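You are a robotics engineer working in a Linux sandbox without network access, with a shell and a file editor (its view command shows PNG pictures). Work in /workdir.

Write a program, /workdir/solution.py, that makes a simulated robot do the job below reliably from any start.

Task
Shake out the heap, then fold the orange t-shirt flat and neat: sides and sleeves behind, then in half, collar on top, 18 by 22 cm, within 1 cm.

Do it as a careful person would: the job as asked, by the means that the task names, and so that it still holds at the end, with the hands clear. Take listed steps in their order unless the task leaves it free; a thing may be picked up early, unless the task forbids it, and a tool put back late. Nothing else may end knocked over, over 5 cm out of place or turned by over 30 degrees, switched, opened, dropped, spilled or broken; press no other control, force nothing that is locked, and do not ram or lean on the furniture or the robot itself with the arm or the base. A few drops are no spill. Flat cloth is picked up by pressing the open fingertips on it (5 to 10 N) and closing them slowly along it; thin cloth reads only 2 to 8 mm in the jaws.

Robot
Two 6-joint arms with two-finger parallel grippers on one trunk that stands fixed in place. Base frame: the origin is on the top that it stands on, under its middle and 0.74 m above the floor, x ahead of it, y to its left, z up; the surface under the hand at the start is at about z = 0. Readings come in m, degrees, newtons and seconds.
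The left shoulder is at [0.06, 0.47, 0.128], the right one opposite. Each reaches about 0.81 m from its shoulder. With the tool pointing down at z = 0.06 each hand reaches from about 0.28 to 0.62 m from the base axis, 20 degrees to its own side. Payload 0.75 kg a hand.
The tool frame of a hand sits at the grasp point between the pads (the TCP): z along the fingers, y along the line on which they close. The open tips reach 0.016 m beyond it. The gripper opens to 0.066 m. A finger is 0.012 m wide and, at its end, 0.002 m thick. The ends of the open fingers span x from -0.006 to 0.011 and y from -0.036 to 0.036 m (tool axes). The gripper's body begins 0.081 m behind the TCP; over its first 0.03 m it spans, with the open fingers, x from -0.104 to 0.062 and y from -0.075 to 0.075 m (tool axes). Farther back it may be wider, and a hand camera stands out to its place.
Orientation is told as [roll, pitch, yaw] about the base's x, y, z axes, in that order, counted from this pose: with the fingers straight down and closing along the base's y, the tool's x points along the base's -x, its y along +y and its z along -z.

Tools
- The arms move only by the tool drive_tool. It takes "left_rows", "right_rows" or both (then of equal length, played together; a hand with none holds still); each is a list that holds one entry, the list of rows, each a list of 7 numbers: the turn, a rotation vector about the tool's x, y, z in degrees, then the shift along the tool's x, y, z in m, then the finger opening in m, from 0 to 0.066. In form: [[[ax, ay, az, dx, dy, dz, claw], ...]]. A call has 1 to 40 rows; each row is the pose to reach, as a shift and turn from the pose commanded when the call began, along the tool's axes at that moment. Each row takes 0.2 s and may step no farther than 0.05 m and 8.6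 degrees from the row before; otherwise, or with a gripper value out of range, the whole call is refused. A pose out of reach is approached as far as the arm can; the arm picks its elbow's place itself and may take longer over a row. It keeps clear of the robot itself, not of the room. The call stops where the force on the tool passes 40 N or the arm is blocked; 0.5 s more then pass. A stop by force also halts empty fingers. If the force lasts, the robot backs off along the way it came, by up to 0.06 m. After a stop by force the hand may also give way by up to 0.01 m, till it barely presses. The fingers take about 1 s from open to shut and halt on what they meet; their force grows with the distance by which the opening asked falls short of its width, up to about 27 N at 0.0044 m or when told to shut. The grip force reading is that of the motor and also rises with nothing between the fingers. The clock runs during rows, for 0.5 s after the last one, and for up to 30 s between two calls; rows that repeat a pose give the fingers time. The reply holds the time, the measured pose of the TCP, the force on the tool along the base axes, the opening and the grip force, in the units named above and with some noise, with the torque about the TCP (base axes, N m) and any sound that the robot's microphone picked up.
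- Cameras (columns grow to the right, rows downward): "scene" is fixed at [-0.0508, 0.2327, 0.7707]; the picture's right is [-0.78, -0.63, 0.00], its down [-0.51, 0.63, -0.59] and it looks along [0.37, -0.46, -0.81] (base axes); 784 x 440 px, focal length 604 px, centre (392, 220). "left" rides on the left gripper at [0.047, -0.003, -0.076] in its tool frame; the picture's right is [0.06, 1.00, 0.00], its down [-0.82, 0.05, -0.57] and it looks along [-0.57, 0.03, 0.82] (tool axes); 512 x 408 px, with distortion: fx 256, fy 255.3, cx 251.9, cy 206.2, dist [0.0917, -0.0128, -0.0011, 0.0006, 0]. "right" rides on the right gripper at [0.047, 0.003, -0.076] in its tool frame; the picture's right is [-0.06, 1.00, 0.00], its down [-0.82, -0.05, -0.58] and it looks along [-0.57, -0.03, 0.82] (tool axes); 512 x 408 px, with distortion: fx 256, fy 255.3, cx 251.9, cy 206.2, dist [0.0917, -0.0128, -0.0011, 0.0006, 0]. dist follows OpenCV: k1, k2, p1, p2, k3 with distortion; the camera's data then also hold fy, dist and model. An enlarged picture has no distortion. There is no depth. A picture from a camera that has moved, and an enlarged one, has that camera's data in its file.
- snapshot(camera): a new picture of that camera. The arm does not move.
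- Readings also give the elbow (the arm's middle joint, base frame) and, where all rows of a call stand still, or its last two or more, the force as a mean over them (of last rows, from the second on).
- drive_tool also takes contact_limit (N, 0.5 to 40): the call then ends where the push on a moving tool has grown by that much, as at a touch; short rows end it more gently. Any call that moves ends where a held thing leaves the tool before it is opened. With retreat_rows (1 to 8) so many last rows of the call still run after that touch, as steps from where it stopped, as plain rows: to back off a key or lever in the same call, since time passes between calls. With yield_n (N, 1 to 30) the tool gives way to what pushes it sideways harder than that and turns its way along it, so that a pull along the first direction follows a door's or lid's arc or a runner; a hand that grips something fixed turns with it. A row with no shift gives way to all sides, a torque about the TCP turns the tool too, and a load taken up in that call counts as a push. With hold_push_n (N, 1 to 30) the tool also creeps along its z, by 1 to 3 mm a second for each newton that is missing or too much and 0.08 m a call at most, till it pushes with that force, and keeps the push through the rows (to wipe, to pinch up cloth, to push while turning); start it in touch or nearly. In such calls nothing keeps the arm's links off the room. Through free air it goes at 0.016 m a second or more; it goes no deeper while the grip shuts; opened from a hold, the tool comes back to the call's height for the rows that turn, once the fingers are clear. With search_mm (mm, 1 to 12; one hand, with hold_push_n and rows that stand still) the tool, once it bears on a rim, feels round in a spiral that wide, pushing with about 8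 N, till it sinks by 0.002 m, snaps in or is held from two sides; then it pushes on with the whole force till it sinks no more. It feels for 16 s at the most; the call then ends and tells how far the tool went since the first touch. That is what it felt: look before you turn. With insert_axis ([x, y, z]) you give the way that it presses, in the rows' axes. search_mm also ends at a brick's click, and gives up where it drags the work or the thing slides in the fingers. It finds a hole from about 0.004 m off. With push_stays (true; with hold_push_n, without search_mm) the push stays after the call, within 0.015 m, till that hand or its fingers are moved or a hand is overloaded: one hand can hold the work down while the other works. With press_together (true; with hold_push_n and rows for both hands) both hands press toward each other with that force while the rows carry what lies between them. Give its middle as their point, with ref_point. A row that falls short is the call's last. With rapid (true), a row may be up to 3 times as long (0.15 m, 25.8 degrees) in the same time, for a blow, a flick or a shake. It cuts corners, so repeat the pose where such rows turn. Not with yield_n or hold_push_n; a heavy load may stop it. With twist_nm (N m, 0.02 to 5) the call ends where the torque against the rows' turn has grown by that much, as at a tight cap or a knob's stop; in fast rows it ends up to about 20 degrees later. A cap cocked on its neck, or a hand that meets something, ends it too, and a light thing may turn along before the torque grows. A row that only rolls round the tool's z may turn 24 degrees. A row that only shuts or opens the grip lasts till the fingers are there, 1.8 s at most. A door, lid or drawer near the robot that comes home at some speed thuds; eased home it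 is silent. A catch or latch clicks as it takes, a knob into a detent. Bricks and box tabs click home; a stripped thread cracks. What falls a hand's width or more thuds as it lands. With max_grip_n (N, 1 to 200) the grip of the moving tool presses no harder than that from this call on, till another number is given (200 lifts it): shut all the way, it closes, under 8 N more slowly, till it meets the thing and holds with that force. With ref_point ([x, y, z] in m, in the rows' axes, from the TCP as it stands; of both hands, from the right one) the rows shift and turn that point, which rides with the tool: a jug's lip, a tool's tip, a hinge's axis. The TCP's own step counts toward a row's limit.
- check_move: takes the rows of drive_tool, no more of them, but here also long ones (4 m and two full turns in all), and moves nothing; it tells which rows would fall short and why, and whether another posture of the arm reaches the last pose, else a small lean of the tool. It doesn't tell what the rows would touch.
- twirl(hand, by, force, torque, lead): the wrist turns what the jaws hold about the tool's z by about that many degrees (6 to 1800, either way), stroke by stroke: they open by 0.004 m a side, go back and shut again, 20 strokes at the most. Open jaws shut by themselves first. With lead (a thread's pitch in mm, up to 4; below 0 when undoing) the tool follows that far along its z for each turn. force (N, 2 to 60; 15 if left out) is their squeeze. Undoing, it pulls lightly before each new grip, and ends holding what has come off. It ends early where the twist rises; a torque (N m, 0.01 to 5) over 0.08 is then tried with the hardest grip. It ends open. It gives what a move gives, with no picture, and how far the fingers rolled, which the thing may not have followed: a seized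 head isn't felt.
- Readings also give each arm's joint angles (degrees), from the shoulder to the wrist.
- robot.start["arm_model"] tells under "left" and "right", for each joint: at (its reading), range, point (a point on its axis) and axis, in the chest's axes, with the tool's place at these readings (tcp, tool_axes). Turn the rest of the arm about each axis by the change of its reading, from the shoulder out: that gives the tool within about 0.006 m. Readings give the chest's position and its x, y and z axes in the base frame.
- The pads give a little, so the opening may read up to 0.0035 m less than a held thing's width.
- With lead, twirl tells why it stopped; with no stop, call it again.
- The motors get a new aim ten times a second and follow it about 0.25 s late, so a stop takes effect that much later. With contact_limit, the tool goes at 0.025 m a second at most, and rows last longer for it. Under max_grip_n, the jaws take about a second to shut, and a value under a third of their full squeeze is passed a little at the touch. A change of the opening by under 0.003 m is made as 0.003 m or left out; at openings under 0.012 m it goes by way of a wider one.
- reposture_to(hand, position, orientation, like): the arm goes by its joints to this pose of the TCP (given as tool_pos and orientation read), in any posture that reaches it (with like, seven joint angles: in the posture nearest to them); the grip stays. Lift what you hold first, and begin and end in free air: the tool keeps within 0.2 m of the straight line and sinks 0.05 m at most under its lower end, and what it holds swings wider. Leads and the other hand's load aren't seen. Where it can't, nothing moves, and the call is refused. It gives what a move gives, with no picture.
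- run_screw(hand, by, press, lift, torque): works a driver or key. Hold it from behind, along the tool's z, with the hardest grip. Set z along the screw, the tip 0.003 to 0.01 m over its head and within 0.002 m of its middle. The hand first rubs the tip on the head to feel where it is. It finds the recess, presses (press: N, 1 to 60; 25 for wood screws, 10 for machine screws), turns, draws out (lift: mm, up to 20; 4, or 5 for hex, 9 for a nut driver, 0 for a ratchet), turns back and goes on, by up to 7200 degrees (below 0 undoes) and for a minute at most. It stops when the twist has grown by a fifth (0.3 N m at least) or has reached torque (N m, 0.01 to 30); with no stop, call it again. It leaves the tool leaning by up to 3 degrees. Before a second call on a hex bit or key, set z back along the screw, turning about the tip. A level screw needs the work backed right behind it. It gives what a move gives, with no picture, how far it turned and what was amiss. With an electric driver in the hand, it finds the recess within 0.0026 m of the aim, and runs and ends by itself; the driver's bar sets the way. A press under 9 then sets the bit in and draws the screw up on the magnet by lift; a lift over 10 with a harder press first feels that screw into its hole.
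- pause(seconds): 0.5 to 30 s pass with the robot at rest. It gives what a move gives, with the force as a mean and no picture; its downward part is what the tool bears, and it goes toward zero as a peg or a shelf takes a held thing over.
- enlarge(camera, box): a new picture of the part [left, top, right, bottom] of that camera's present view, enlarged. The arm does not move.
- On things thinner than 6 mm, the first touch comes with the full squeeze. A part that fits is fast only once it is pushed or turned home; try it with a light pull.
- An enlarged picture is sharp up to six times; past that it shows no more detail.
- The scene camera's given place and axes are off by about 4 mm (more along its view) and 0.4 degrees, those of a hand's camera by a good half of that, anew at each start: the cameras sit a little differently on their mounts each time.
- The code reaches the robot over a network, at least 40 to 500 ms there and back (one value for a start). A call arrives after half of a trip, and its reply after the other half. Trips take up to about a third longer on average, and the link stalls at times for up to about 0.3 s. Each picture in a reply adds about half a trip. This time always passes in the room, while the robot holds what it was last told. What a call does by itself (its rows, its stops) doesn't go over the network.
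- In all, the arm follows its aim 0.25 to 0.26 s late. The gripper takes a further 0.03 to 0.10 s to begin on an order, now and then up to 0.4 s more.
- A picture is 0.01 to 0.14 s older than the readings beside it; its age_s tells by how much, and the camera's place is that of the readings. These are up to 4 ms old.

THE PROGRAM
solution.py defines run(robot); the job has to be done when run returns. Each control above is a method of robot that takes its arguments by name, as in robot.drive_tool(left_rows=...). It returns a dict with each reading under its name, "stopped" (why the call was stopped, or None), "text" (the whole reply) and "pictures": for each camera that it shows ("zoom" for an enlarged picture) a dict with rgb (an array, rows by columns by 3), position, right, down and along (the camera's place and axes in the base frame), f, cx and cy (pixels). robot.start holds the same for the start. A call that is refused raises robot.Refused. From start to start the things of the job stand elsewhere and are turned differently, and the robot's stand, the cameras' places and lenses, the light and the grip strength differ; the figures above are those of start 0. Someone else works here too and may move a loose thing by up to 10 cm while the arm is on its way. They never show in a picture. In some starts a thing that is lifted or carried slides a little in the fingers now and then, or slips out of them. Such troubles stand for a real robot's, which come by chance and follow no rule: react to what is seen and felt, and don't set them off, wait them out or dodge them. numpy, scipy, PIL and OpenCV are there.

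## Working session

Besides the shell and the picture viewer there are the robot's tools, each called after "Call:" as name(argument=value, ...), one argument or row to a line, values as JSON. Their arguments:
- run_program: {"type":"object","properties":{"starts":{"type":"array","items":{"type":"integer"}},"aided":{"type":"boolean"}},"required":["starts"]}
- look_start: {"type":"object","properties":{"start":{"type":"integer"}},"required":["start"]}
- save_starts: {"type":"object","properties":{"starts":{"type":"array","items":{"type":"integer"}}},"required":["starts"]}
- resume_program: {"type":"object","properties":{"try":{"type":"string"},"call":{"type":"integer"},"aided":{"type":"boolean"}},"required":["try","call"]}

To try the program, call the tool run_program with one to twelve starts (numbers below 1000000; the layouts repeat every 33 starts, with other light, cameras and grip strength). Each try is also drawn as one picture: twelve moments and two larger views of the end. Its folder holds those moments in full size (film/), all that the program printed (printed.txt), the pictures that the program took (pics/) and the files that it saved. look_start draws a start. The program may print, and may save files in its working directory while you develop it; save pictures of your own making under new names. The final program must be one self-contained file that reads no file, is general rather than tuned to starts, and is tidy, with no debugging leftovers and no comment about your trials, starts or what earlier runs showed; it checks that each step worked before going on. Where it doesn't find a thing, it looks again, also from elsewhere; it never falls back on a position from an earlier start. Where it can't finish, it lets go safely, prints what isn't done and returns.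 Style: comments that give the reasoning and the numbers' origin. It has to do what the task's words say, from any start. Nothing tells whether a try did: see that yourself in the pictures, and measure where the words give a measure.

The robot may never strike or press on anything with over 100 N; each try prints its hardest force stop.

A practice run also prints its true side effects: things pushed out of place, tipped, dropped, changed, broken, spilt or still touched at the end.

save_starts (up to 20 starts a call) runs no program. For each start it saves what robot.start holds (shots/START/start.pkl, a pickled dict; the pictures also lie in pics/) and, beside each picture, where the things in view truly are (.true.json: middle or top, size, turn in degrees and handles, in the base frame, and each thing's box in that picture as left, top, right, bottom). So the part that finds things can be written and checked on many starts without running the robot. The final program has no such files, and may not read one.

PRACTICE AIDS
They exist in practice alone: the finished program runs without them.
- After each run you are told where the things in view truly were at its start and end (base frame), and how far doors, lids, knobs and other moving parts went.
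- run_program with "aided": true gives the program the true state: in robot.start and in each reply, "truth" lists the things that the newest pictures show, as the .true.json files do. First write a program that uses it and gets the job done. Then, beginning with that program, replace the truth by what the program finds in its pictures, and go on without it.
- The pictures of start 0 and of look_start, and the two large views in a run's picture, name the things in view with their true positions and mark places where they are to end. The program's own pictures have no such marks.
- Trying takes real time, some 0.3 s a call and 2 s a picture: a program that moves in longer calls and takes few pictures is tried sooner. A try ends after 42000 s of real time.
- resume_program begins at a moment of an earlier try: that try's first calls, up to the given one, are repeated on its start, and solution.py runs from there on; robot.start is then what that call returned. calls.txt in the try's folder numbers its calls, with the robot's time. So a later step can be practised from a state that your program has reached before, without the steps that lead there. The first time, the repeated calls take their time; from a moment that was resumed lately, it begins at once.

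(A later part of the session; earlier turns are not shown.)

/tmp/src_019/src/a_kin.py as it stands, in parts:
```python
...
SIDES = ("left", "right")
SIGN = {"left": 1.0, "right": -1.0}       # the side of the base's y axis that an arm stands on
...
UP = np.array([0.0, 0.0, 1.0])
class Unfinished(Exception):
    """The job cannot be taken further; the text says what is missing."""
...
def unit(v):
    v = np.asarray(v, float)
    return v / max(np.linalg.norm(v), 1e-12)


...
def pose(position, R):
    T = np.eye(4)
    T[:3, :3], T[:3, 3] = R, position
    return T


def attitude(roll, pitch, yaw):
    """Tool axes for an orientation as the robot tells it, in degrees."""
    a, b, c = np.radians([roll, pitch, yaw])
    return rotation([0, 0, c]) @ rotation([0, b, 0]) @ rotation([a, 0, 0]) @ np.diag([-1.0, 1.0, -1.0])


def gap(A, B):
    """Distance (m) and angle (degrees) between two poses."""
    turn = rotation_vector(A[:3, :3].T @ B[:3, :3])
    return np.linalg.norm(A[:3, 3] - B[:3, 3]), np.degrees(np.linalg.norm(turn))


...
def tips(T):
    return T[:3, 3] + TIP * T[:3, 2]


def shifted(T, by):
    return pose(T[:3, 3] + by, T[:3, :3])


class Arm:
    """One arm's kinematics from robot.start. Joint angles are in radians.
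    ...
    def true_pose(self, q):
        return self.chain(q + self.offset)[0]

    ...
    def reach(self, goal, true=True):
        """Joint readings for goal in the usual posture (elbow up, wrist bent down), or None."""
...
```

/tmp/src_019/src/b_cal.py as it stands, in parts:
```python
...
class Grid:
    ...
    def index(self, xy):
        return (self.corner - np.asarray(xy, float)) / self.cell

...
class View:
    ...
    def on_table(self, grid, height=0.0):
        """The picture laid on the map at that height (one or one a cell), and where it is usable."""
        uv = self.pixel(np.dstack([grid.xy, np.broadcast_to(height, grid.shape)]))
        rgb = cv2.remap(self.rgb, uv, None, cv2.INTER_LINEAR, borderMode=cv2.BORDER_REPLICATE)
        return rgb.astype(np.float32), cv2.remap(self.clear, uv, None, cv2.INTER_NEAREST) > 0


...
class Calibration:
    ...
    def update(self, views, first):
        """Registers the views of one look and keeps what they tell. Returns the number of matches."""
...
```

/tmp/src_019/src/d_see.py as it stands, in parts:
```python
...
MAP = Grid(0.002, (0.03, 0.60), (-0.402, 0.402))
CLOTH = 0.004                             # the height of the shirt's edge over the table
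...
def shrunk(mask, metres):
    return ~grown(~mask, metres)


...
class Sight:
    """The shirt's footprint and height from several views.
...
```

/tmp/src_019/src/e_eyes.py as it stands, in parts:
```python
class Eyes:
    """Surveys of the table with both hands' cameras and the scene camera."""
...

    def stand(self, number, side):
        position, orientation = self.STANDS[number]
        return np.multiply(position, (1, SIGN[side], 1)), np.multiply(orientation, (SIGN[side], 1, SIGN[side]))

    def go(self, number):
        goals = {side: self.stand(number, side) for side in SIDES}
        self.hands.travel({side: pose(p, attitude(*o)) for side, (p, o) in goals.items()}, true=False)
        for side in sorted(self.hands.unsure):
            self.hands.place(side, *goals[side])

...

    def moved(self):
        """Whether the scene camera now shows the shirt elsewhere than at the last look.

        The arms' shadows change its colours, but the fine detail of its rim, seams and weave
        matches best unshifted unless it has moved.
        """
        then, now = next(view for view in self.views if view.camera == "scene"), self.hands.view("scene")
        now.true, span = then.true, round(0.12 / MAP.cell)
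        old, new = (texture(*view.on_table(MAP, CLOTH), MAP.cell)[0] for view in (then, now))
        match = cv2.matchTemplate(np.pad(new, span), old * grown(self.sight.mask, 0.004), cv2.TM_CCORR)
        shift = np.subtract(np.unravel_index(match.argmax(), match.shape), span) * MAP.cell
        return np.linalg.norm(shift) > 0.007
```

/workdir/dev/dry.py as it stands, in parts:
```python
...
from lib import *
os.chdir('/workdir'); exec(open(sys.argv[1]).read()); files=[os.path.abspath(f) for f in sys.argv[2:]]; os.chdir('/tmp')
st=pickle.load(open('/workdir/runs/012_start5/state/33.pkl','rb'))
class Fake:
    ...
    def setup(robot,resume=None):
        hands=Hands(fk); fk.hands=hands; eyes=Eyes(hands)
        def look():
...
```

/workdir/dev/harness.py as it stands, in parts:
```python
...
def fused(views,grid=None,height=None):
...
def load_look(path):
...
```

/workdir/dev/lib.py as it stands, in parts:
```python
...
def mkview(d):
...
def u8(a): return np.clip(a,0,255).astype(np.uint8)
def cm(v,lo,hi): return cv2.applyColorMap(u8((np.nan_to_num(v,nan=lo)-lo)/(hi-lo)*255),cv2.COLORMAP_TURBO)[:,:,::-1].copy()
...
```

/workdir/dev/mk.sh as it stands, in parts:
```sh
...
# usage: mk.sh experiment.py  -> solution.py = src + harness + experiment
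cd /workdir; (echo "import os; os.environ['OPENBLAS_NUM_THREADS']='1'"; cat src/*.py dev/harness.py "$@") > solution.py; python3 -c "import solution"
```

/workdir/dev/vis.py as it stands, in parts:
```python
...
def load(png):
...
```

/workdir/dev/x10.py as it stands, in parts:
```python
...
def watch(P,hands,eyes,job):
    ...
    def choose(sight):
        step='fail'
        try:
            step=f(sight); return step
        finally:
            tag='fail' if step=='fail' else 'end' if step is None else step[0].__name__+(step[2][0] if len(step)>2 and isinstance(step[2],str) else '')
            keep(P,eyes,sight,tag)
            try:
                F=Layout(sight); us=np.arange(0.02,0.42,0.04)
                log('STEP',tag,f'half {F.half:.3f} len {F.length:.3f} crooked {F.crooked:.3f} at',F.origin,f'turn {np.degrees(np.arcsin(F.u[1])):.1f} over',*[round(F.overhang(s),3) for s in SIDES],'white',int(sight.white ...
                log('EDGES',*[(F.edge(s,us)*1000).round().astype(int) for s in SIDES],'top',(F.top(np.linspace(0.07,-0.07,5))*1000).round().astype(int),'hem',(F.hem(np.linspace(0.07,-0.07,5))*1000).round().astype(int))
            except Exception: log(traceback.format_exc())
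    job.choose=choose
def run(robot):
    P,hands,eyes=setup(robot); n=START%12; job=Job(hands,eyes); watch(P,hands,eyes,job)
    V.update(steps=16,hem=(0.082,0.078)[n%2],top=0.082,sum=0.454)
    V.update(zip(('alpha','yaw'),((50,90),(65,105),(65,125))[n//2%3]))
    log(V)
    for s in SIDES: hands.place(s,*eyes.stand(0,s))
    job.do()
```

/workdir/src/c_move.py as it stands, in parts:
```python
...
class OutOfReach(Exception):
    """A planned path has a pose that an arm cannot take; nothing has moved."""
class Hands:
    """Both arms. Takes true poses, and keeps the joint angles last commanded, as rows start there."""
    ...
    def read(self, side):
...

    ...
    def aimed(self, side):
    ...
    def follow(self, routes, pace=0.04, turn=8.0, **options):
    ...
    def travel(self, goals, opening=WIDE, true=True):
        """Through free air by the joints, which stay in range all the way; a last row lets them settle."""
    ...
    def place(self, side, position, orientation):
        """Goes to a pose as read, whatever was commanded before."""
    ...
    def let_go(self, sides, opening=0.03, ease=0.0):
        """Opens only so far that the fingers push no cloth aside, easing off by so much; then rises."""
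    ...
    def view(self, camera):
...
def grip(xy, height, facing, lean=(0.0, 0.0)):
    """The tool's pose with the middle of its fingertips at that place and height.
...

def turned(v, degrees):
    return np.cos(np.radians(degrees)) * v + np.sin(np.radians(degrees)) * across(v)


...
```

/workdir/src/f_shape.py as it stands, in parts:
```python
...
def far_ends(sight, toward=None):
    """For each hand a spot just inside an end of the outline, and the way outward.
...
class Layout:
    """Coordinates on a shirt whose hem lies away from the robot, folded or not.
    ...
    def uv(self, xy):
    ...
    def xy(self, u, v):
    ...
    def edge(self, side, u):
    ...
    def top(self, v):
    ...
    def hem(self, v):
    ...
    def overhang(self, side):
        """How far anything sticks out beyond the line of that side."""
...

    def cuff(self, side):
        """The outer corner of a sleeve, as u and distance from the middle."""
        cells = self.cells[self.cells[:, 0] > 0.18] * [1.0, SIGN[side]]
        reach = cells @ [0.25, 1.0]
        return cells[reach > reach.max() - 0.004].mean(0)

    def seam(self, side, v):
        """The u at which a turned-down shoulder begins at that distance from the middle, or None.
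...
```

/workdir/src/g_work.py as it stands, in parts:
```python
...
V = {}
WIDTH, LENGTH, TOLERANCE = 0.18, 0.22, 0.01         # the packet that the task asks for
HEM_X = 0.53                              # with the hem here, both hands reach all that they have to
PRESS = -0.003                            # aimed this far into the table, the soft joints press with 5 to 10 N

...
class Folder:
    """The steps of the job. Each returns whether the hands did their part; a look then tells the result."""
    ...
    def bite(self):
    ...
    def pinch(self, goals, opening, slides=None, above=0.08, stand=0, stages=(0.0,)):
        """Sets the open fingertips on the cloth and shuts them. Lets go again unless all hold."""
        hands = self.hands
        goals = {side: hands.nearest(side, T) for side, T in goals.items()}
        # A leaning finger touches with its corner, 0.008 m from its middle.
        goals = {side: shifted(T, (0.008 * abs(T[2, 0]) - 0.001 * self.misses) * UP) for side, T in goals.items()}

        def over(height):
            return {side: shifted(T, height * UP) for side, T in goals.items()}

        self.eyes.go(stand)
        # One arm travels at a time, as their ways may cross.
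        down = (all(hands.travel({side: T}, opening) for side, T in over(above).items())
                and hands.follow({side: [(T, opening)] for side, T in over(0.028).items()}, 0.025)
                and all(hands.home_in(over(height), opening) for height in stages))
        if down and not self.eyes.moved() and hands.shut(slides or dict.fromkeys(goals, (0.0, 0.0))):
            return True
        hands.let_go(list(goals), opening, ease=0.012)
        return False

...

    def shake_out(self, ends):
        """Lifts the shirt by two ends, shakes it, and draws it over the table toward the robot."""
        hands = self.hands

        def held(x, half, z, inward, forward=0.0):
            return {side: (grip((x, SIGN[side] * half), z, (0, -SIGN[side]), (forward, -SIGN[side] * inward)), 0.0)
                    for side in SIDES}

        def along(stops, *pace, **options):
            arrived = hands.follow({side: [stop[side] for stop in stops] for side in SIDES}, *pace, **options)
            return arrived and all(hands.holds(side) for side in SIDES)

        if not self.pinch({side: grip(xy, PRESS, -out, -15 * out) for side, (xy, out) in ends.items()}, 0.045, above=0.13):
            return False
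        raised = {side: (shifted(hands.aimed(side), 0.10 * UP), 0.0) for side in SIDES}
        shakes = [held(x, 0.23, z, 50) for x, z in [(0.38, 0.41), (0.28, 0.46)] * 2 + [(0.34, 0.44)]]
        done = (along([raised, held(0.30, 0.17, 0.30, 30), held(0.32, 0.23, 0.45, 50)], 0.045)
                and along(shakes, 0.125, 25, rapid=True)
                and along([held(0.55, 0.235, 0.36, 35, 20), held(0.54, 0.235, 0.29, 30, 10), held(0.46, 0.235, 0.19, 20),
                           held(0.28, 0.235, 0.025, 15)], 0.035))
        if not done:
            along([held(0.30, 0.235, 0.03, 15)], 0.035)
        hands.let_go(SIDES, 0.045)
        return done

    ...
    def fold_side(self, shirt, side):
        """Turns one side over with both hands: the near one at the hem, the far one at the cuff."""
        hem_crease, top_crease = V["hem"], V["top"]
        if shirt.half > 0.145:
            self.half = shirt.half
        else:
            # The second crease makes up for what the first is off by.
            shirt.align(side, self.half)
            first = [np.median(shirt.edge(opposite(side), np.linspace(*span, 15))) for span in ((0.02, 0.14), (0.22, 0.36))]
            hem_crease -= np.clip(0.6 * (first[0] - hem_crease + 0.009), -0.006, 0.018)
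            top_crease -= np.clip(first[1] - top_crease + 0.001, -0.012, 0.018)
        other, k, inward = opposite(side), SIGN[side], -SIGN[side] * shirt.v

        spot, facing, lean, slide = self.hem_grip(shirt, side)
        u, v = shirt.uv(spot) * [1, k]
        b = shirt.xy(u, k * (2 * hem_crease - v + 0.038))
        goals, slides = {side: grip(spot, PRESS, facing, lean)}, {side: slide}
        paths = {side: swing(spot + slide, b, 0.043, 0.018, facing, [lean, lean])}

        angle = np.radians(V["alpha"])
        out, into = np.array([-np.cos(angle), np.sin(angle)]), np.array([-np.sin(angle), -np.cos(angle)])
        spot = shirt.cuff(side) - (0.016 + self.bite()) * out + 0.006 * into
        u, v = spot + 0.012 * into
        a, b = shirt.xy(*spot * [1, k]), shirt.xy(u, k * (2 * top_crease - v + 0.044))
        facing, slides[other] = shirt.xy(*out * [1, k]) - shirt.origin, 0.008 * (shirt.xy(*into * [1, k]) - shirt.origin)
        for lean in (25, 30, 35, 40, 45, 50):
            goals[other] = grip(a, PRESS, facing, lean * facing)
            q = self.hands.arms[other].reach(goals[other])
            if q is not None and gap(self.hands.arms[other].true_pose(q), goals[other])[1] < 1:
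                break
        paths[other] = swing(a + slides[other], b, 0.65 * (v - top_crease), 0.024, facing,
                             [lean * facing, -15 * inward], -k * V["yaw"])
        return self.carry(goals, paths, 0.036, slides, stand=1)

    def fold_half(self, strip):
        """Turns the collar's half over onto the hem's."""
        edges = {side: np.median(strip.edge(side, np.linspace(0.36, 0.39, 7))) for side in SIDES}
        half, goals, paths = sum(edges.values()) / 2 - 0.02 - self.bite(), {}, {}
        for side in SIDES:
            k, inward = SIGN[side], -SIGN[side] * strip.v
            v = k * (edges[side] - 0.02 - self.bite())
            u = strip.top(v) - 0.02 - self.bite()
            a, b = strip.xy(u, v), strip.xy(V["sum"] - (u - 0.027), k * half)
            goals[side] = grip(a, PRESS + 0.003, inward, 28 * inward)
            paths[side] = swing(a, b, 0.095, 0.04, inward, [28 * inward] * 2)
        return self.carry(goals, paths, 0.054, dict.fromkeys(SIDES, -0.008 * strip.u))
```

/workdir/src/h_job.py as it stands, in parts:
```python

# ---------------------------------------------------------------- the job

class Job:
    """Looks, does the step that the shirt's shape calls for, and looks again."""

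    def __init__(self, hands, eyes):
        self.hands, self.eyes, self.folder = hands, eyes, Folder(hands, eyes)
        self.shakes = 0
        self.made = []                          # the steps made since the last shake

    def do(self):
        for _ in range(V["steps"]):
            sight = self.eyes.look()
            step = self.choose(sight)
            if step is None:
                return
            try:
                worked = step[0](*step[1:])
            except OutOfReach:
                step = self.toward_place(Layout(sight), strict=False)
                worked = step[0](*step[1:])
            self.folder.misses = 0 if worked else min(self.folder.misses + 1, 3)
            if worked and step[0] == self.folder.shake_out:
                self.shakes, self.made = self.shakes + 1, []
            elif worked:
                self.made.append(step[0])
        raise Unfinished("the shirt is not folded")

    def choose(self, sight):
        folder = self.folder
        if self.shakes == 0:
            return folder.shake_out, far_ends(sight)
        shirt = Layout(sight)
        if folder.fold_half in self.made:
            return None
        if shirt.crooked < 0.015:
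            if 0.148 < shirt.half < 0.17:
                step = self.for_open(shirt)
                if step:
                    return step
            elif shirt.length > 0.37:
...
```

View /tmp/m.png

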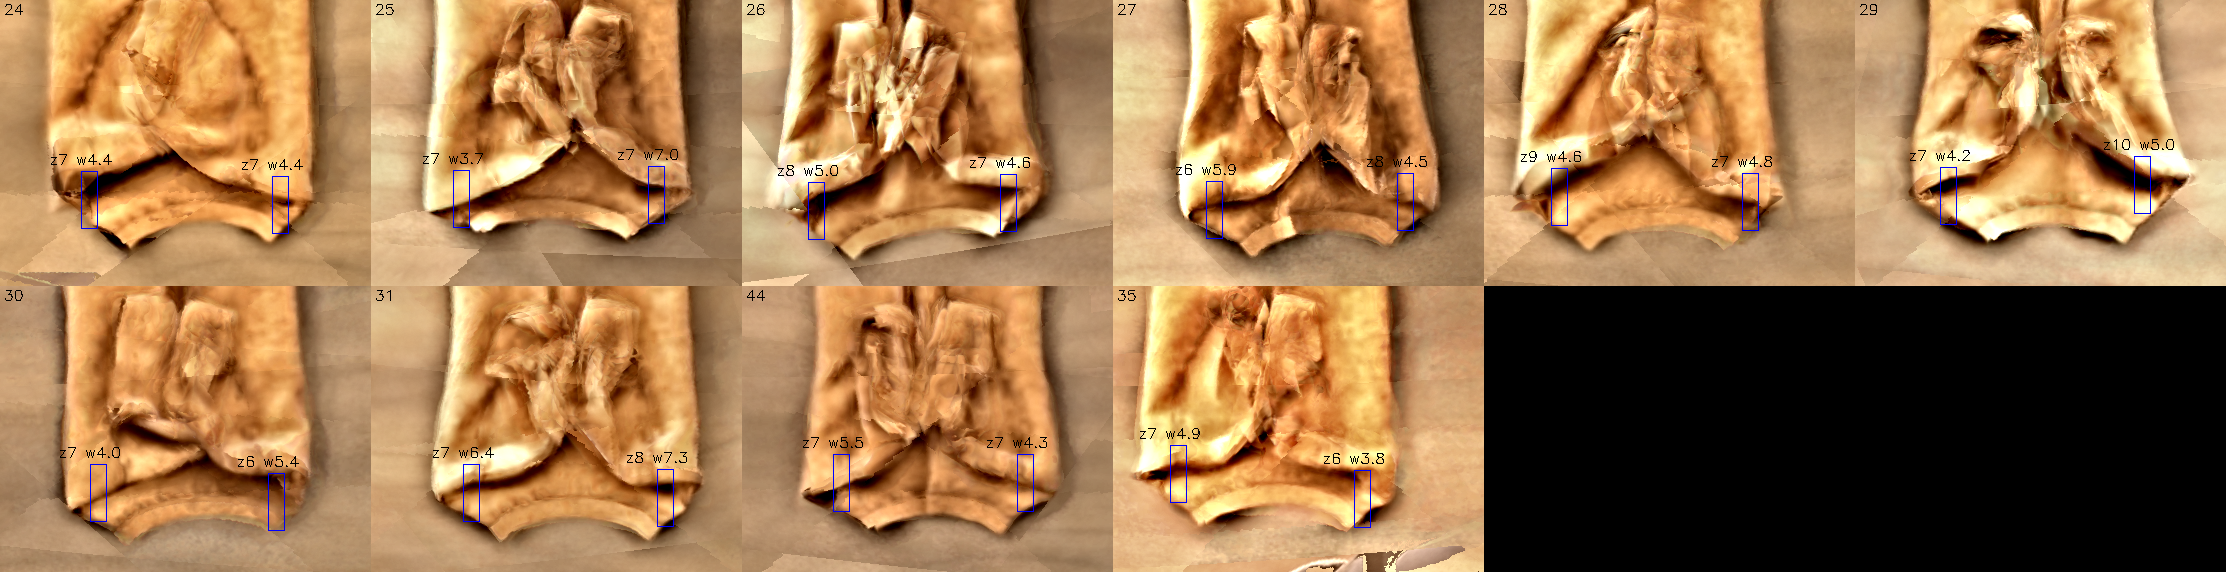

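```bash
cd /workdir; grep -n "stopped=[^N]" runs/020_start33/log.txt | head -3; grep -A2 "stopped=[^N]" runs/020_start33/log.txt | head -4; grep -B12 "^CARRY False" runs/019_start23/log.txt | cut -c1-170 | head -14;  grep -B28 "^CARRY False" runs/019_start23/log.txt | cut -c1-170 | head -14
```

```text
404:#202 drive_tool rows=2 {} t=323.1 real=34/2599 stopped=stopped in row 2 (right hand): the force on the tool passed its limit at 60 N (the readings are from after the stop) (hand on the other arm); the commanded pose is now the measured one
445:#224 drive_tool rows=2 {} t=355.0 real=32/2765 stopped=stopped in row 2 (left hand): the force on the tool passed its limit at 48 N (the readings are from after the stop) (hand on the other arm); the commanded pose is now the measured one
486:#246 drive_tool rows=2 {} t=387.9 real=17/2916 stopped=stopped in row 2 (left hand): the force on the tool passed its limit at 48 N (the readings are from after the stop) (hand on the other arm); the commanded pose is now the measured one
#202 drive_tool rows=2 {} t=323.1 real=34/2599 stopped=stopped in row 2 (right hand): the force on the tool passed its limit at 60 N (the readings are from after the stop) (hand on the other arm); the commanded pose is now the measured one
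    l tips [126.12   89.809   2.745] off [-4.  31.9 -8.3] F [-0.8, 2.0, 2.3] w 0.0447 0.2 lag [ 0.3  1.6 -3.6  0.5 -2.9  0.5]
    r tips [143.862 -71.959  12.767] off [ 28.3 -13.7  14.8] F [0.3, 1.2, -0.9] w 0.045 0.0 lag [ 4.4  3.1 -0.9 -0.3 -2.5  1.4]
--
#224 drive_tool rows=5 {} t=320.9 real=41/2925 stopped=stopped in row 4 (left hand): the held thing left the tool; the commanded pose is now the measured one
    l tips [126.779  63.084  56.995] off [-15.1   6.8 -39.9] F [0.4, 1.7, 0.4] w 0.0 12.0 lag [-2.3 -3.4 -3.8  0.4  5.1 -2. ]
    r tips [141.481 -83.886  53.83 ] off [-15.4  -7.4 -36.8] F [-0.3, 2.2, 0.7] w 0.0035 23.9 lag [-2.1 -2.8 -4.2 -1.4  5.4 -0.1]
#225 drive_tool rows=2 {} t=321.9 real=20/2945 stopped=None
    l tips [112.346  50.947  28.23 ] off [ 2.6 -2.9  6.2] F [0.9, -0.5, 4.1] w 0.0 11.7 lag [ 0.2  0.6  0.5  0.5 -0.4 -0. ]
    r tips [131.758 -73.293  26.248] off [3.  1.7 5.3] F [0.4, 1.5, 3.3] w 0.0035 23.6 lag [ 0.3  0.5  0.8  1.  -1.1 -0.9]
#226 drive_tool rows=1 {} t=323.9 real=29/2973 stopped=None
    l tips [112.153  51.042  27.251] off [ 2.4 -2.8  5.2] F [0.8, 0.3, 2.2] w 0.03 0.1 lag [ 0.2  0.4  0.3  0.3 -0.  -0. ]
    r tips [131.632 -71.65   26.623] off [2.9 3.4 5.6] F [0.2, 2.7, 0.8] w 0.0295 0.0 lag [ 0.3  0.4  0.8  0.1 -0.6 -0.2]
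#227 drive_tool rows=3 {} t=325.1 real=14/2987 stopped=None
    l tips [110.245  56.831 103.352] off [ 0.5  3.  -8.7] F [0.1, 1.0, -4.7] w 0.03 0.0 lag [ 0.1 -0.6 -0.8 -0.   0.5  0.3]
    r tips [130.135 -78.643 101.309] off [ 1.4 -3.6 -9.7] F [1.5, 0.2, -6.3] w 0.0295 0.1 lag [ 0.4 -0.8 -0.5 -0.3  0.   0.7]
CARRY False 
#219 drive_tool rows=7 {'max_grip_n': 25} t=314.9 real=51/2786 stopped=None
    l tips [108.784  50.63    6.362] off [-0.9 -3.2  4.3] F [0.3, 3.2, 8.8] w 0.0083 4.8 lag [-0.3  0.4  0.1  0.7  0.3 -0.8]
    r tips [129.648 -70.876   7.898] off [0.9 4.2 6.9] F [-2.5, -5.0, 13.7] w 0.0077 3.8 lag [ 0.   0.6  0.4 -0.3 -0.   0.4]
#220 drive_tool rows=2 {} t=315.9 real=23/2809 stopped=None
    l tips [108.784  50.63    6.362] off [-0.9 -3.2  4.3] F [0.4, 2.9, 8.9] w 0.0083 5.4 lag [-0.3  0.4  0.1  0.7  0.3 -0.8]
    r tips [129.644 -70.873   7.9  ] off [0.9 4.2 6.9] F [-1.3, -6.8, 14.2] w 0.0077 3.6 lag [ 0.   0.6  0.4 -0.3 -0.1  0.4]
#221 drive_tool rows=2 {} t=316.9 real=25/2834 stopped=None
    l tips [108.765  50.653   6.349] off [-0.9 -3.2  4.3] F [-1.0, 2.9, 9.1] w 0.0083 4.9 lag [-0.3  0.4  0.1  0.7  0.2 -0.8]
    r tips [129.7   -70.876   7.901] off [0.9 4.2 6.9] F [-1.5, -6.0, 13.6] w 0.0077 4.1 lag [ 0.   0.6  0.5 -0.3 -0.1  0.4]
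#222 drive_tool rows=2 {} t=318.0 real=25/2858 stopped=None
    l tips [108.736  50.543   6.346] off [-1.  -3.3  4.3] F [-0.3, 2.4, 9.0] w 0.0083 5.1 lag [-0.3  0.4  0.2  0.7  0.2 -0.8]
    r tips [129.703 -70.8     7.887] off [0.9 4.2 6.9] F [-1.3, -6.5, 14.5] w 0.0077 4.0 lag [ 0.   0.6  0.5 -0.3 -0.1  0.4]
#223 drive_tool rows=2 {} t=319.0 real=25/2884 stopped=None
    l tips [108.736  50.543   6.346] off [-1.  -3.3  4.3] F [-1.1, 1.3, 7.7] w 0.0083 5.4 lag [-0.3  0.4  0.2  0.7  0.2 -0.8]
```

```bash
cd /workdir; cat > /tmp/reach.py <<'EOF'
import sys; sys.path.insert(0,'/workdir/dev')
from lib import *
st=pickle.load(open('/workdir/runs/012_start5/state/33.pkl','rb')); arm=Arm(st['start'],'left')
for name,out in (('out=+y',(0,1)),('out=(-.7,.7)',(-.7,.7)),('out=(.7,.7)',(.7,.7))):
    out=unit(out); print(name)
    for x in np.arange(0.55,0.04,-0.05):
        row=''
        for y in np.arange(0.4,-0.26,-0.05):
            G=grip((x,y),PRESS,-out,-15*out); q=arm.reach(G); q2=arm.reach(shifted(G,0.13*UP))
            row+='  . ' if q is None or q2 is None else f'{gap(arm.true_pose(q),G)[1]:3.0f} '
        print(f'{x:.2f}',row)
EOF
python3 /tmp/reach.py
```

```text
out=+y
0.55   0   0   0   0   0   0   0   6  19  32   .   .   .   . 
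0.50   0   0   0   0   0   0   0   0   4  16  31   .   .   . 
0.45   0   0   0   0   0   0   0   0   0   4  17  33   .   . 
0.40   0   0   0   0   0   0   0   0   0   0   7  21  40   . 
0.35   0   0   0   0   0   0   0   0   0   0   0  12  27   . 
0.30   0   0   0   0   0   0   0   0   0   0   0   5  19  39 
0.25   0   0   0   0   0   0   0   0   0   0   0   0  14  30 
0.20   0   0   0   0   0   0   0   0   0   0   0   0  10  25 
0.15   0   0   0   0   0   0   0   0   0   0   0   0   7  22 
0.10   0   0   0   0   0   0   0   0   0   0   0   0   6  20 
0.05   4   0   0   0   0   0   0   0   0   0   0   0   5  20 
out=(-.7,.7)
0.55   0   0   0   0   0   0   0   0   8  18  31   .   .   . 
0.50   0   0   0   0   0   0   0   0   0   8  20  37   .   . 
0.45   0   0   0   0   0   0   0   0   0   0  12  25  49   . 
0.40   0   0   0   0   0   0   0   0   0   0   4  17  35   . 
0.35   0   0   0   0   0   0   0   0   0   0   0  11  26   . 
0.30   0   0   0   0   0   0   0   0   0   0   0   6  21   . 
0.25   0   0   0   0   0   0   0   0   0   0   0   2  17  38 
0.20   0   0   0   0   0   0   0   0   0   0   0   0  15  35 
0.15   0   0   0   0   0   0   0   0   0   0   0   0  13  34 
0.10   1   0   0   0   0   0   0   0   0   0   0   0  13  34 
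0.05   0   0   0   0   0   0   0   0   0   0   0   0  15   . 
out=(.7,.7)
0.55   0   0   0   0   0   3  15  21   .   .   .   .   .   . 
0.50   0   0   0   0   0   0   0   6  13   .   .   .   .   . 
0.45   0   0   0   0   0   0   0   0   4  16   .   .   .   . 
0.40   0   0   0   0   0   0   0   0   0   8   .   .   .   . 
0.35   0   0   0   0   0   0   0   0   0   0  15   .   .   . 
0.30   0   0   0   0   0   0   0   0   0   0   3  25   .   . 
0.25   0   0   0   0   0   0   0   0   0   0   0  15   .   . 
0.20   0   0   0   0   0   0   0   0   0   0   0   6  27   . 
0.15   0   0   0   0   0   0   0   0   0   0   0   0  22   . 
0.10   0   0   0   0   0   0   0   0   0   0   0   0  17   . 
0.05   0   0   0   0   0   0   0   0   0   0   0   0  14   . 
```

```bash
cd /workdir; for t in end fold_sidel spread_sleeves pull_shoulders; do echo -n "$t: "; grep -h "^STEP $t" runs/0{19,20}_*/log.txt | grep -o "white [0-9]*" | cut -d' ' -f2 | sort -n | tr '\n' ' '; echo; done
python3 - <<'EOF'
def sub(path, old, new):
    s=open(path).read(); assert s.count(old)==1,(path,old,s.count(old)); open(path,'w').write(s.replace(old,new))
g='src/g_work.py'
sub(g,"V = {}\n","")
sub(g,'''hem_crease, top_crease = V["hem"], V["top"]''','''hem_crease, top_crease = CREASES''')
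sub(g,"0.6 * (first[0] - hem_crease + 0.009), -0.006, 0.018)","0.6 * (first[0] - hem_crease + 0.002), -0.008, 0.015)")
sub(g,"np.clip(first[1] - top_crease + 0.001, -0.012, 0.018)","np.clip(0.8 * (first[1] - top_crease + 0.002), -0.012, 0.015)")
sub(g,'''np.radians(V["alpha"])''','''np.radians(50)''')
sub(g,'''-k * V["yaw"]''','''-k * 90''')
sub(g,'''V["sum"] - (u - 0.027)''','''2 * LENGTH + 0.011 - (u - 0.027)''')
sub(g,"PRESS = -0.003","CREASES = (0.082, 0.082)\nPRESS = -0.003")
sub(g,'''        # A leaning finger touches''','''        if len(goals) == 2 and not apart(*goals.values()):
            raise OutOfReach()
        # A leaning finger touches''')
sub(g,'''        if not self.pinch({side: grip(xy, PRESS, -out, -15 * out) for side, (xy, out) in ends.items()}, 0.045, above=0.13):
            return False''','''        for lean in (15, 22, 29, 36):
            goals = {side: grip(xy - self.bite() * out, PRESS, -out, -lean * out) for side, (xy, out) in ends.items()}
            if apart(*goals.values()):
                break
        if not self.pinch(goals, 0.045, above=0.13):
            return False''')
sub(g,'''    def shake_out(self''','''    def put_down(self):
        """Lowers whatever the hands still hold, and lets go of it."""
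        hands = self.hands
        shut = [side for side in SIDES if hands.opening[side] == 0]
        if shut:
            hands.follow({side: [(shifted(hands.aimed(side), min(0.04 - tips(hands.aimed(side))[2], 0.0) * UP), 0.0)]
                          for side in shut}, 0.028)
            hands.let_go(shut)

    def shake_out(self''')
sub('src/c_move.py','''def turned(v''','''def apart(A, B):
    """Whether the grippers' bodies, by their stated extents, keep 0.01 m from each other at these poses."""
    corners = np.array([(x, y, z, 1.0) for x in (-0.104, 0.062) for y in (-0.075, 0.075) for z in (-0.081, -0.111)])
    ways = [unit(np.r_[way[:2], 0.0]) for way in (tips(A) - tips(B), A[:3, 0], A[:3, 1], B[:3, 0], B[:3, 1])]
    a, b = ((corners @ T.T)[:, :3] @ np.transpose(ways) for T in (A, B))
    return np.maximum(a.min(0) - b.max(0), b.min(0) - a.max(0)).max() > 0.01


def turned(v''')
sub('src/f_shape.py','''    def cuff(self''','''    def size(self):
        """Width and length: midway between the mean extents and the smallest rectangle round it all."""
        us, vs = np.linspace(0.15, 0.85, 15) * self.length, np.linspace(-0.75, 0.75, 15) * self.half
        means = np.mean(self.edge("left", us) + self.edge("right", us)), np.mean(self.top(vs) - self.hem(vs))
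        _, sides, turn = cv2.minAreaRect(self.cells.astype(np.float32))
        return (np.add(means, sides[::-1] if abs(np.cos(np.radians(turn))) > 0.707 else sides)) / 2

    def cuff(self''')
e='src/e_eyes.py'
s=open(e).read()
a=s.index("    def go(self"); b=s.index("    def moved")
s=s[:a]+'''    def go(self, number, aside=0.0):
        goals = {side: self.stand(number, side, aside) for side in SIDES}
        self.hands.travel({side: pose(p, attitude(*o)) for side, (p, o) in goals.items()}, true=False)
        for side in sorted(self.hands.unsure):
            self.hands.place(side, *goals[side])

    def look(self):
        """Surveys the table; if that shows no shirt, again from farther out to the sides."""
        for aside in (0.0, 0.05, 0.10):
            self.views = []
            for number in range(len(self.STANDS)):
                self.go(number, aside)
                self.views += [self.hands.view(camera) for camera in SIDES + ("scene",) * (number == 0)]
            self.matches = self.calibration.update(self.views, not self.calibrated or aside > 0)
            self.calibrated, self.sight = True, Sight(self.views)
            if self.sight.area > 0.012:         # less than half of what the heap covers
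                return self.sight
        raise Unfinished("the shirt is not to be seen")

'''+s[b:]
s=s.replace("def stand(self, number, side):","def stand(self, number, side, aside=0.0):").replace("return np.multiply(position, (1, SIGN[side], 1)), np","return (np.add(position, (0, aside, 0)) * (1, SIGN[side], 1),\n                np").replace("(SIGN[side], 1, SIGN[side]))","(SIGN[side], 1, SIGN[side])))")
open(e,'w').write(s)
open('src/h_job.py','w').write('''

# ---------------------------------------------------------------- the job

PRINT = 300                               # white cells: the chest's print has twice as many, glare a third


class Job:
    """Looks, does the step that the shirt's shape calls for, and looks again."""

    def __init__(self, hands, eyes):
        self.hands, self.eyes, self.folder = hands, eyes, Folder(hands, eyes)
        self.shakes = 0
        self.made = []                          # the steps made since the last shake
        self.astray = False                     # whether the last step was out of reach

    def do(self):
        """Returns the folded shirt's layout. Eight steps get there; the rest are for mending."""
        folder, failures = self.folder, 0
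        for _ in range(24):
            sight = self.eyes.look()
            step = self.choose(sight)
            if step is None:
                return Layout(sight)
            try:
                self.astray, worked = False, step[0](*step[1:])
            except OutOfReach:
                folder.put_down()
                self.astray, worked = True, False
            failures = 0 if worked else failures + 1
            folder.misses = min(failures, 3)
            if failures == 6:
                break
            if worked and step[0] == folder.shake_out:
                self.shakes, self.made = self.shakes + 1, []
            elif worked:
                self.made.append(step[0])
        raise Unfinished(f"the shirt is not folded; the step '{step[0].__name__}' was as far as it got")

    def choose(self, sight):
        folder = self.folder
        if self.shakes == 0:
            return folder.shake_out, far_ends(sight)
        shirt = Layout(sight)
        if folder.fold_half in self.made:
            return None
        if shirt.crooked < 0.02 and shirt.length > 0.37 and self.astray:
            return self.toward_place(shirt) or (folder.pull_hem, shirt)
        if shirt.crooked < 0.015 and 0.148 < shirt.half < 0.17:
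            step = self.for_open(shirt)
            if step:
                return step
        elif shirt.crooked < 0.02 and shirt.length > 0.37 and shirt.half < 0.14:
            # A sleeve stands out by 0.07 m or more, the shoulder of a folded side by less than 0.04.
            side = max(SIDES, key=shirt.overhang)
            if shirt.half > 0.105 and shirt.overhang(side) > 0.05:
                return folder.fold_side, shirt, side
            if shirt.half <= 0.105 and shirt.overhang(side) < 0.06:
                return folder.fold_half, shirt
        if self.shakes > 2:
            raise Unfinished("the shirt does not open flat, so it is not folded")
        return folder.shake_out, far_ends(sight, (-0.7, 1.0))

    def for_open(self, shirt):
        folder = self.folder
        if shirt.length < 0.335:
            seams = {side: shirt.seam(side, 0.105) for side in SIDES}
            return None if None in seams.values() else (folder.open_collar, shirt, seams)
        if shirt.length < 0.37:
            return None
        if shirt.sight.white.sum() > PRINT:
            raise Unfinished("the shirt lies open but face up, so it is not folded")
        for step in (folder.spread_sleeves, folder.pull_shoulders, folder.pull_hem):
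            if step not in self.made:
                return step, shirt
        if shirt.length < 0.415 and self.made[-1] == folder.pull_hem and self.made.count(folder.pull_shoulders) < 2:
            return folder.pull_shoulders, shirt
        pulls = self.made.count(folder.pull_shoulders) + self.made.count(folder.pull_hem)
        return pulls < 6 and self.toward_place(shirt) or (folder.fold_side, shirt, "left")

    def toward_place(self, shirt):
        """The pull that brings the shirt nearer to where it is folded, or None if it lies there."""
        (x, y), sideways = shirt.origin, shirt.xy(0.32, 0.0)[1]
        if x < HEM_X - 0.02:
            return self.folder.pull_hem, shirt
        if x > HEM_X + 0.02 or abs(sideways) > 0.018:
            return self.folder.pull_shoulders, shirt
        if abs(y) > 0.035:
            return self.folder.pull_hem, shirt
        return None


def report(packet):
    width, length = packet.size()
    print(f"The shirt is folded to {100 * width:.1f} by {100 * length:.1f} cm.")
    if max(abs(width - WIDTH), abs(length - LENGTH)) > TOLERANCE:
        print("Not done: that is more than 1 cm off 18 by 22 cm.")
    if packet.sight.white.sum() < PRINT:
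        print("Not done: the front with the collar is not seen on top.")


def work(job):
    robot = job.hands.robot
    try:
        for side in SIDES:
            job.hands.place(side, *job.eyes.stand(0, side))
        report(job.do())
    except (Unfinished, OutOfReach, robot.Refused) as trouble:
        print(f"Not done: {trouble}.")
    try:
        job.folder.put_down()
        job.eyes.go(0)
    except (OutOfReach, robot.Refused) as trouble:
        print(f"The hands could not be taken away: {trouble}.")


def run(robot):
    hands = Hands(robot)
    work(Job(hands, Eyes(hands)))
''')
s=open('dev/x10.py').read()
s=s[:s.index("def run(robot)")].replace("'white',int","'size',F.size(),'white',int")
open('dev/watch.py','w').write(s)
open('dev/x11.py','w').write('''def run(robot):
    P,hands,eyes=setup(robot); job=Job(hands,eyes); watch(P,hands,eyes,job)
    work(job)
''')
sub('dev/mk.sh','dev/harness.py','dev/harness.py dev/watch.py')
sub('dev/dry.py',"exec(open(sys.argv[1]).read())","exec(open('dev/watch.py').read()); exec(open(sys.argv[1]).read())")
EOF
bash dev/mk.sh dev/x11.py; R=runs/020_start30; python3 dev/dry.py dev/x11.py $R/look*.pkl
```

```text
end: 410 561 606 803 812 825 887 889 891 905 930 954 961 1027 1031 1059 1060 1095 1098 1115 1120 
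fold_sidel: 0 0 0 0 0 0 0 0 0 0 0 0 0 0 0 0 0 0 0 0 0 57 429 691 
spread_sleeves: 0 0 0 0 0 0 0 0 0 0 0 0 0 0 0 0 0 0 0 0 0 22 33 310 404 
pull_shoulders: 0 0 0 0 0 0 0 0 0 0 0 0 0 0 0 0 0 0 0 0 0 0 0 0 0 17 422 817 
STEP shake_out half 0.073 len 0.214 crooked 0.019 at [ 0.388 -0.026] turn 40.5 over 0.017 0.021 size [0.153 0.222] white 0 rect [0.161 0.241]
STEP open_collar half 0.157 len 0.299 crooked 0.004 at [ 0.538 -0.022] turn 4.0 over 0.079 0.086 size [0.405 0.296] white 78 rect [0.301 0.48 ]
STEP spread_sleeves half 0.157 len 0.427 crooked 0.004 at [ 0.516 -0.03 ] turn 6.4 over 0.071 0.074 size [0.402 0.42 ] white 0 rect [0.428 0.459]
STEP pull_shoulders half 0.159 len 0.402 crooked 0.003 at [ 0.487 -0.048] turn 11.0 over 0.076 0.089 size [0.423 0.396] white 0 rect [0.403 0.485]
STEP pull_hem half 0.160 len 0.418 crooked 0.004 at [ 0.479 -0.03 ] turn 6.9 over 0.067 0.092 size [0.419 0.414] white 0 rect [0.42  0.477]
STEP fold_sidel half 0.158 len 0.440 crooked 0.002 at [ 0.529 -0.001] turn -0.4 over 0.075 0.09 size [0.422 0.431] white 0 rect [0.441 0.483]
STEP fold_sider half 0.119 len 0.434 crooked 0.002 at [ 0.531 -0.029] turn -2.2 over 0.007 0.088 size [0.297 0.429] white 0 rect [0.331 0.439]
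STEP fold_half half 0.081 len 0.435 crooked 0.002 at [ 0.526 -0.002] turn 1.7 over 0.001 0.015 size [0.165 0.432] white 0 rect [0.169 0.442]
STEP end half 0.083 len 0.224 crooked 0.003 at [ 0.535 -0.002] turn 3.3 over 0.002 0.001 size [0.167 0.224] white 961 rect [0.168 0.229]
The shirt is folded to 16.7 by 22.4 cm.
Not done: that is more than 1 cm off 18 by 22 cm.
0 ok 839 4.6
The shirt is folded to 16.7 by 22.4 cm.
Not done: that is more than 1 cm off 18 by 22 cm.
3 ok 839 5.0
The shirt is folded to 16.7 by 22.4 cm.
Not done: that is more than 1 cm off 18 by 22 cm.
5 ok 839 5.0
```

```bash
cd /workdir; grep "^STEP" runs/0{19,20}_*/log.txt | grep -E "white [0-9]{3}" | grep -v "STEP end" | sed -e 's/half.*white/white/' | cut -c1-80; grep "^STEP end" runs/0{19,20}_*/log.txt | grep -E "white [4-6][0-9]{2} " | sed -e 's/half.*white/white/'; cat > /tmp/w.py <<'EOF'
import sys; sys.path.insert(0,'/workdir/dev')
from lib import *
ims=[]
for f in sys.argv[1:]:
    vs,t=load_look(f); s=Sight(vs); im=fused(vs).copy(); im[s.white&~shrunk(s.white,0.002)]=(0,0,255); ims.append(im[:,66:336])
    for k in (0,2,3,5,7): ims.append(u8(vs[k].on_table(MAP,CLOTH)[0])[:,66:336])
tile(ims,6)
EOF
```

```text
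runs/019_start14/log.txt:STEP open_collar white 158 rect [0.301 0.49 ]
runs/019_start16/log.txt:STEP open_collar white 122 rect [0.298 0.482]
runs/019_start18/log.txt:STEP open_collar white 144 rect [0.3   0.479]
runs/019_start22/log.txt:STEP open_collar white 167 rect [0.298 0.481]
runs/019_start22/log.txt:STEP pull_hem white 214 rect [0.385 0.483]
runs/020_start25/log.txt:STEP open_collar white 168 rect [0.299 0.472]
runs/020_start25/log.txt:STEP spread_sleeves white 404 rect [0.425 0.476]
runs/020_start25/log.txt:STEP pull_shoulders white 422 rect [0.416 0.48 ]
runs/020_start25/log.txt:STEP pull_hem white 557 rect [0.422 0.482]
runs/020_start25/log.txt:STEP fold_sidel white 429 rect [0.429 0.478]
runs/020_start26/log.txt:STEP open_collar white 408 rect [0.3   0.434]
runs/020_start26/log.txt:STEP spread_sleeves white 310 rect [0.424 0.462]
runs/020_start26/log.txt:STEP pull_shoulders white 817 rect [0.414 0.477]
runs/020_start26/log.txt:STEP pull_hem white 517 rect [0.426 0.48 ]
runs/020_start26/log.txt:STEP fold_sidel white 691 rect [0.428 0.478]
runs/020_start29/log.txt:STEP pull_hem white 370 rect [0.424 0.472]
runs/020_start31/log.txt:STEP open_collar white 281 rect [0.302 0.483]
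runs/019_start12/log.txt:STEP end white 561 rect [0.205 0.206]
runs/019_start18/log.txt:STEP end white 410 rect [0.193 0.223]
runs/020_start35/log.txt:STEP end white 606 rect [0.178 0.221]
```

```bash
cd /workdir; rm -f /tmp/m.png; python3 /tmp/w.py runs/020_start25/look*sidel.pkl runs/020_start26/look*shoulders.pkl runs/020_start26/look*_end.pkl runs/019_start18/look*_end.pkl
```

```text
(no output)
```

View /tmp/m.png

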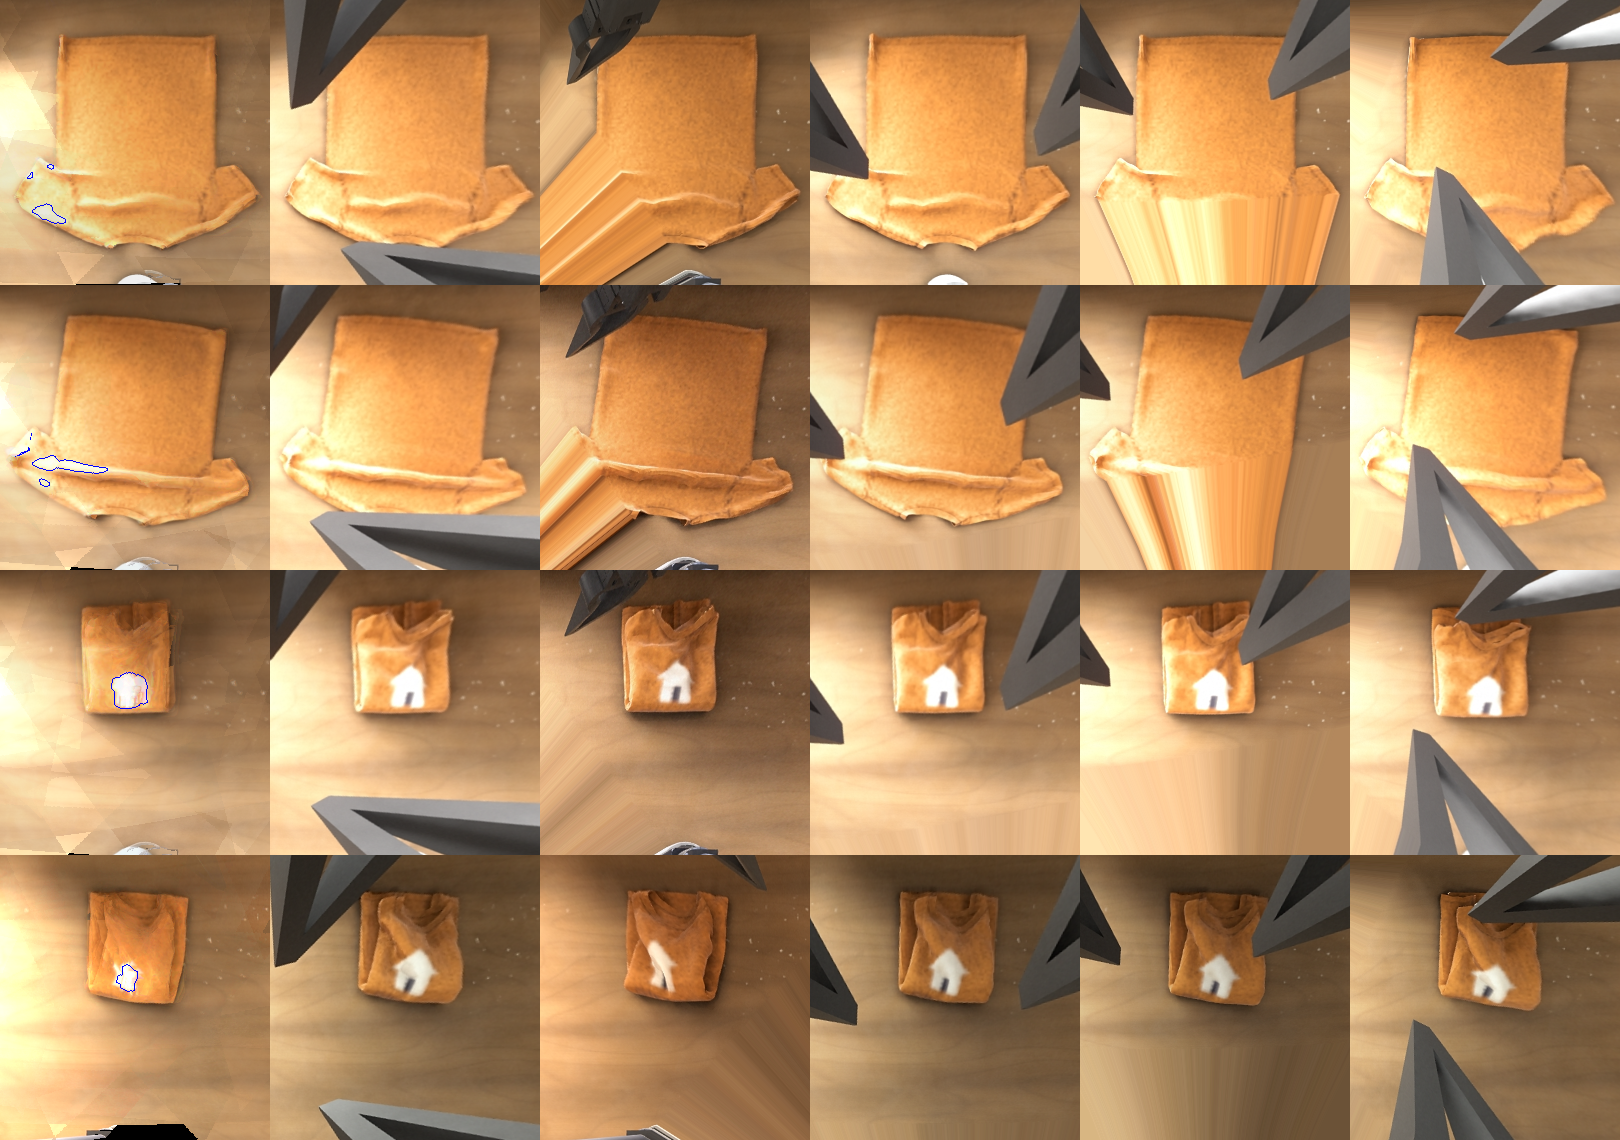

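```bash
cd /workdir; python3 - <<'EOF'
def sub(path, old, new):
    s=open(path).read(); assert s.count(old)==1,(path,old,s.count(old)); open(path,'w').write(s.replace(old,new))
sub('src/f_shape.py','''    def cuff(self''','''    def shows_front(self):
        """The front's white print covers about 25 cm2 on the middle line; glare whitens the sleeves."""
        return (np.abs(self.uv(MAP.xy[self.sight.white])[:, 1]) < 0.04).sum() * MAP.cell ** 2 > 0.001

    def cuff(self''')
sub('src/h_job.py','''PRINT = 300                               # white cells: the chest's print has twice as many, glare a third


''','')
sub('src/h_job.py','shirt.sight.white.sum() > PRINT','shirt.shows_front()')
sub('src/h_job.py','packet.sight.white.sum() < PRINT','not packet.shows_front()')
EOF
bash dev/mk.sh dev/x11.py; R=runs/020_start26; python3 dev/dry.py dev/x11.py $R/look*.pkl | tail -4
```

```text
The shirt is folded to 17.7 by 21.9 cm.
3 ok 838 5.5
The shirt is folded to 17.7 by 21.9 cm.
5 ok 838 4.9
```

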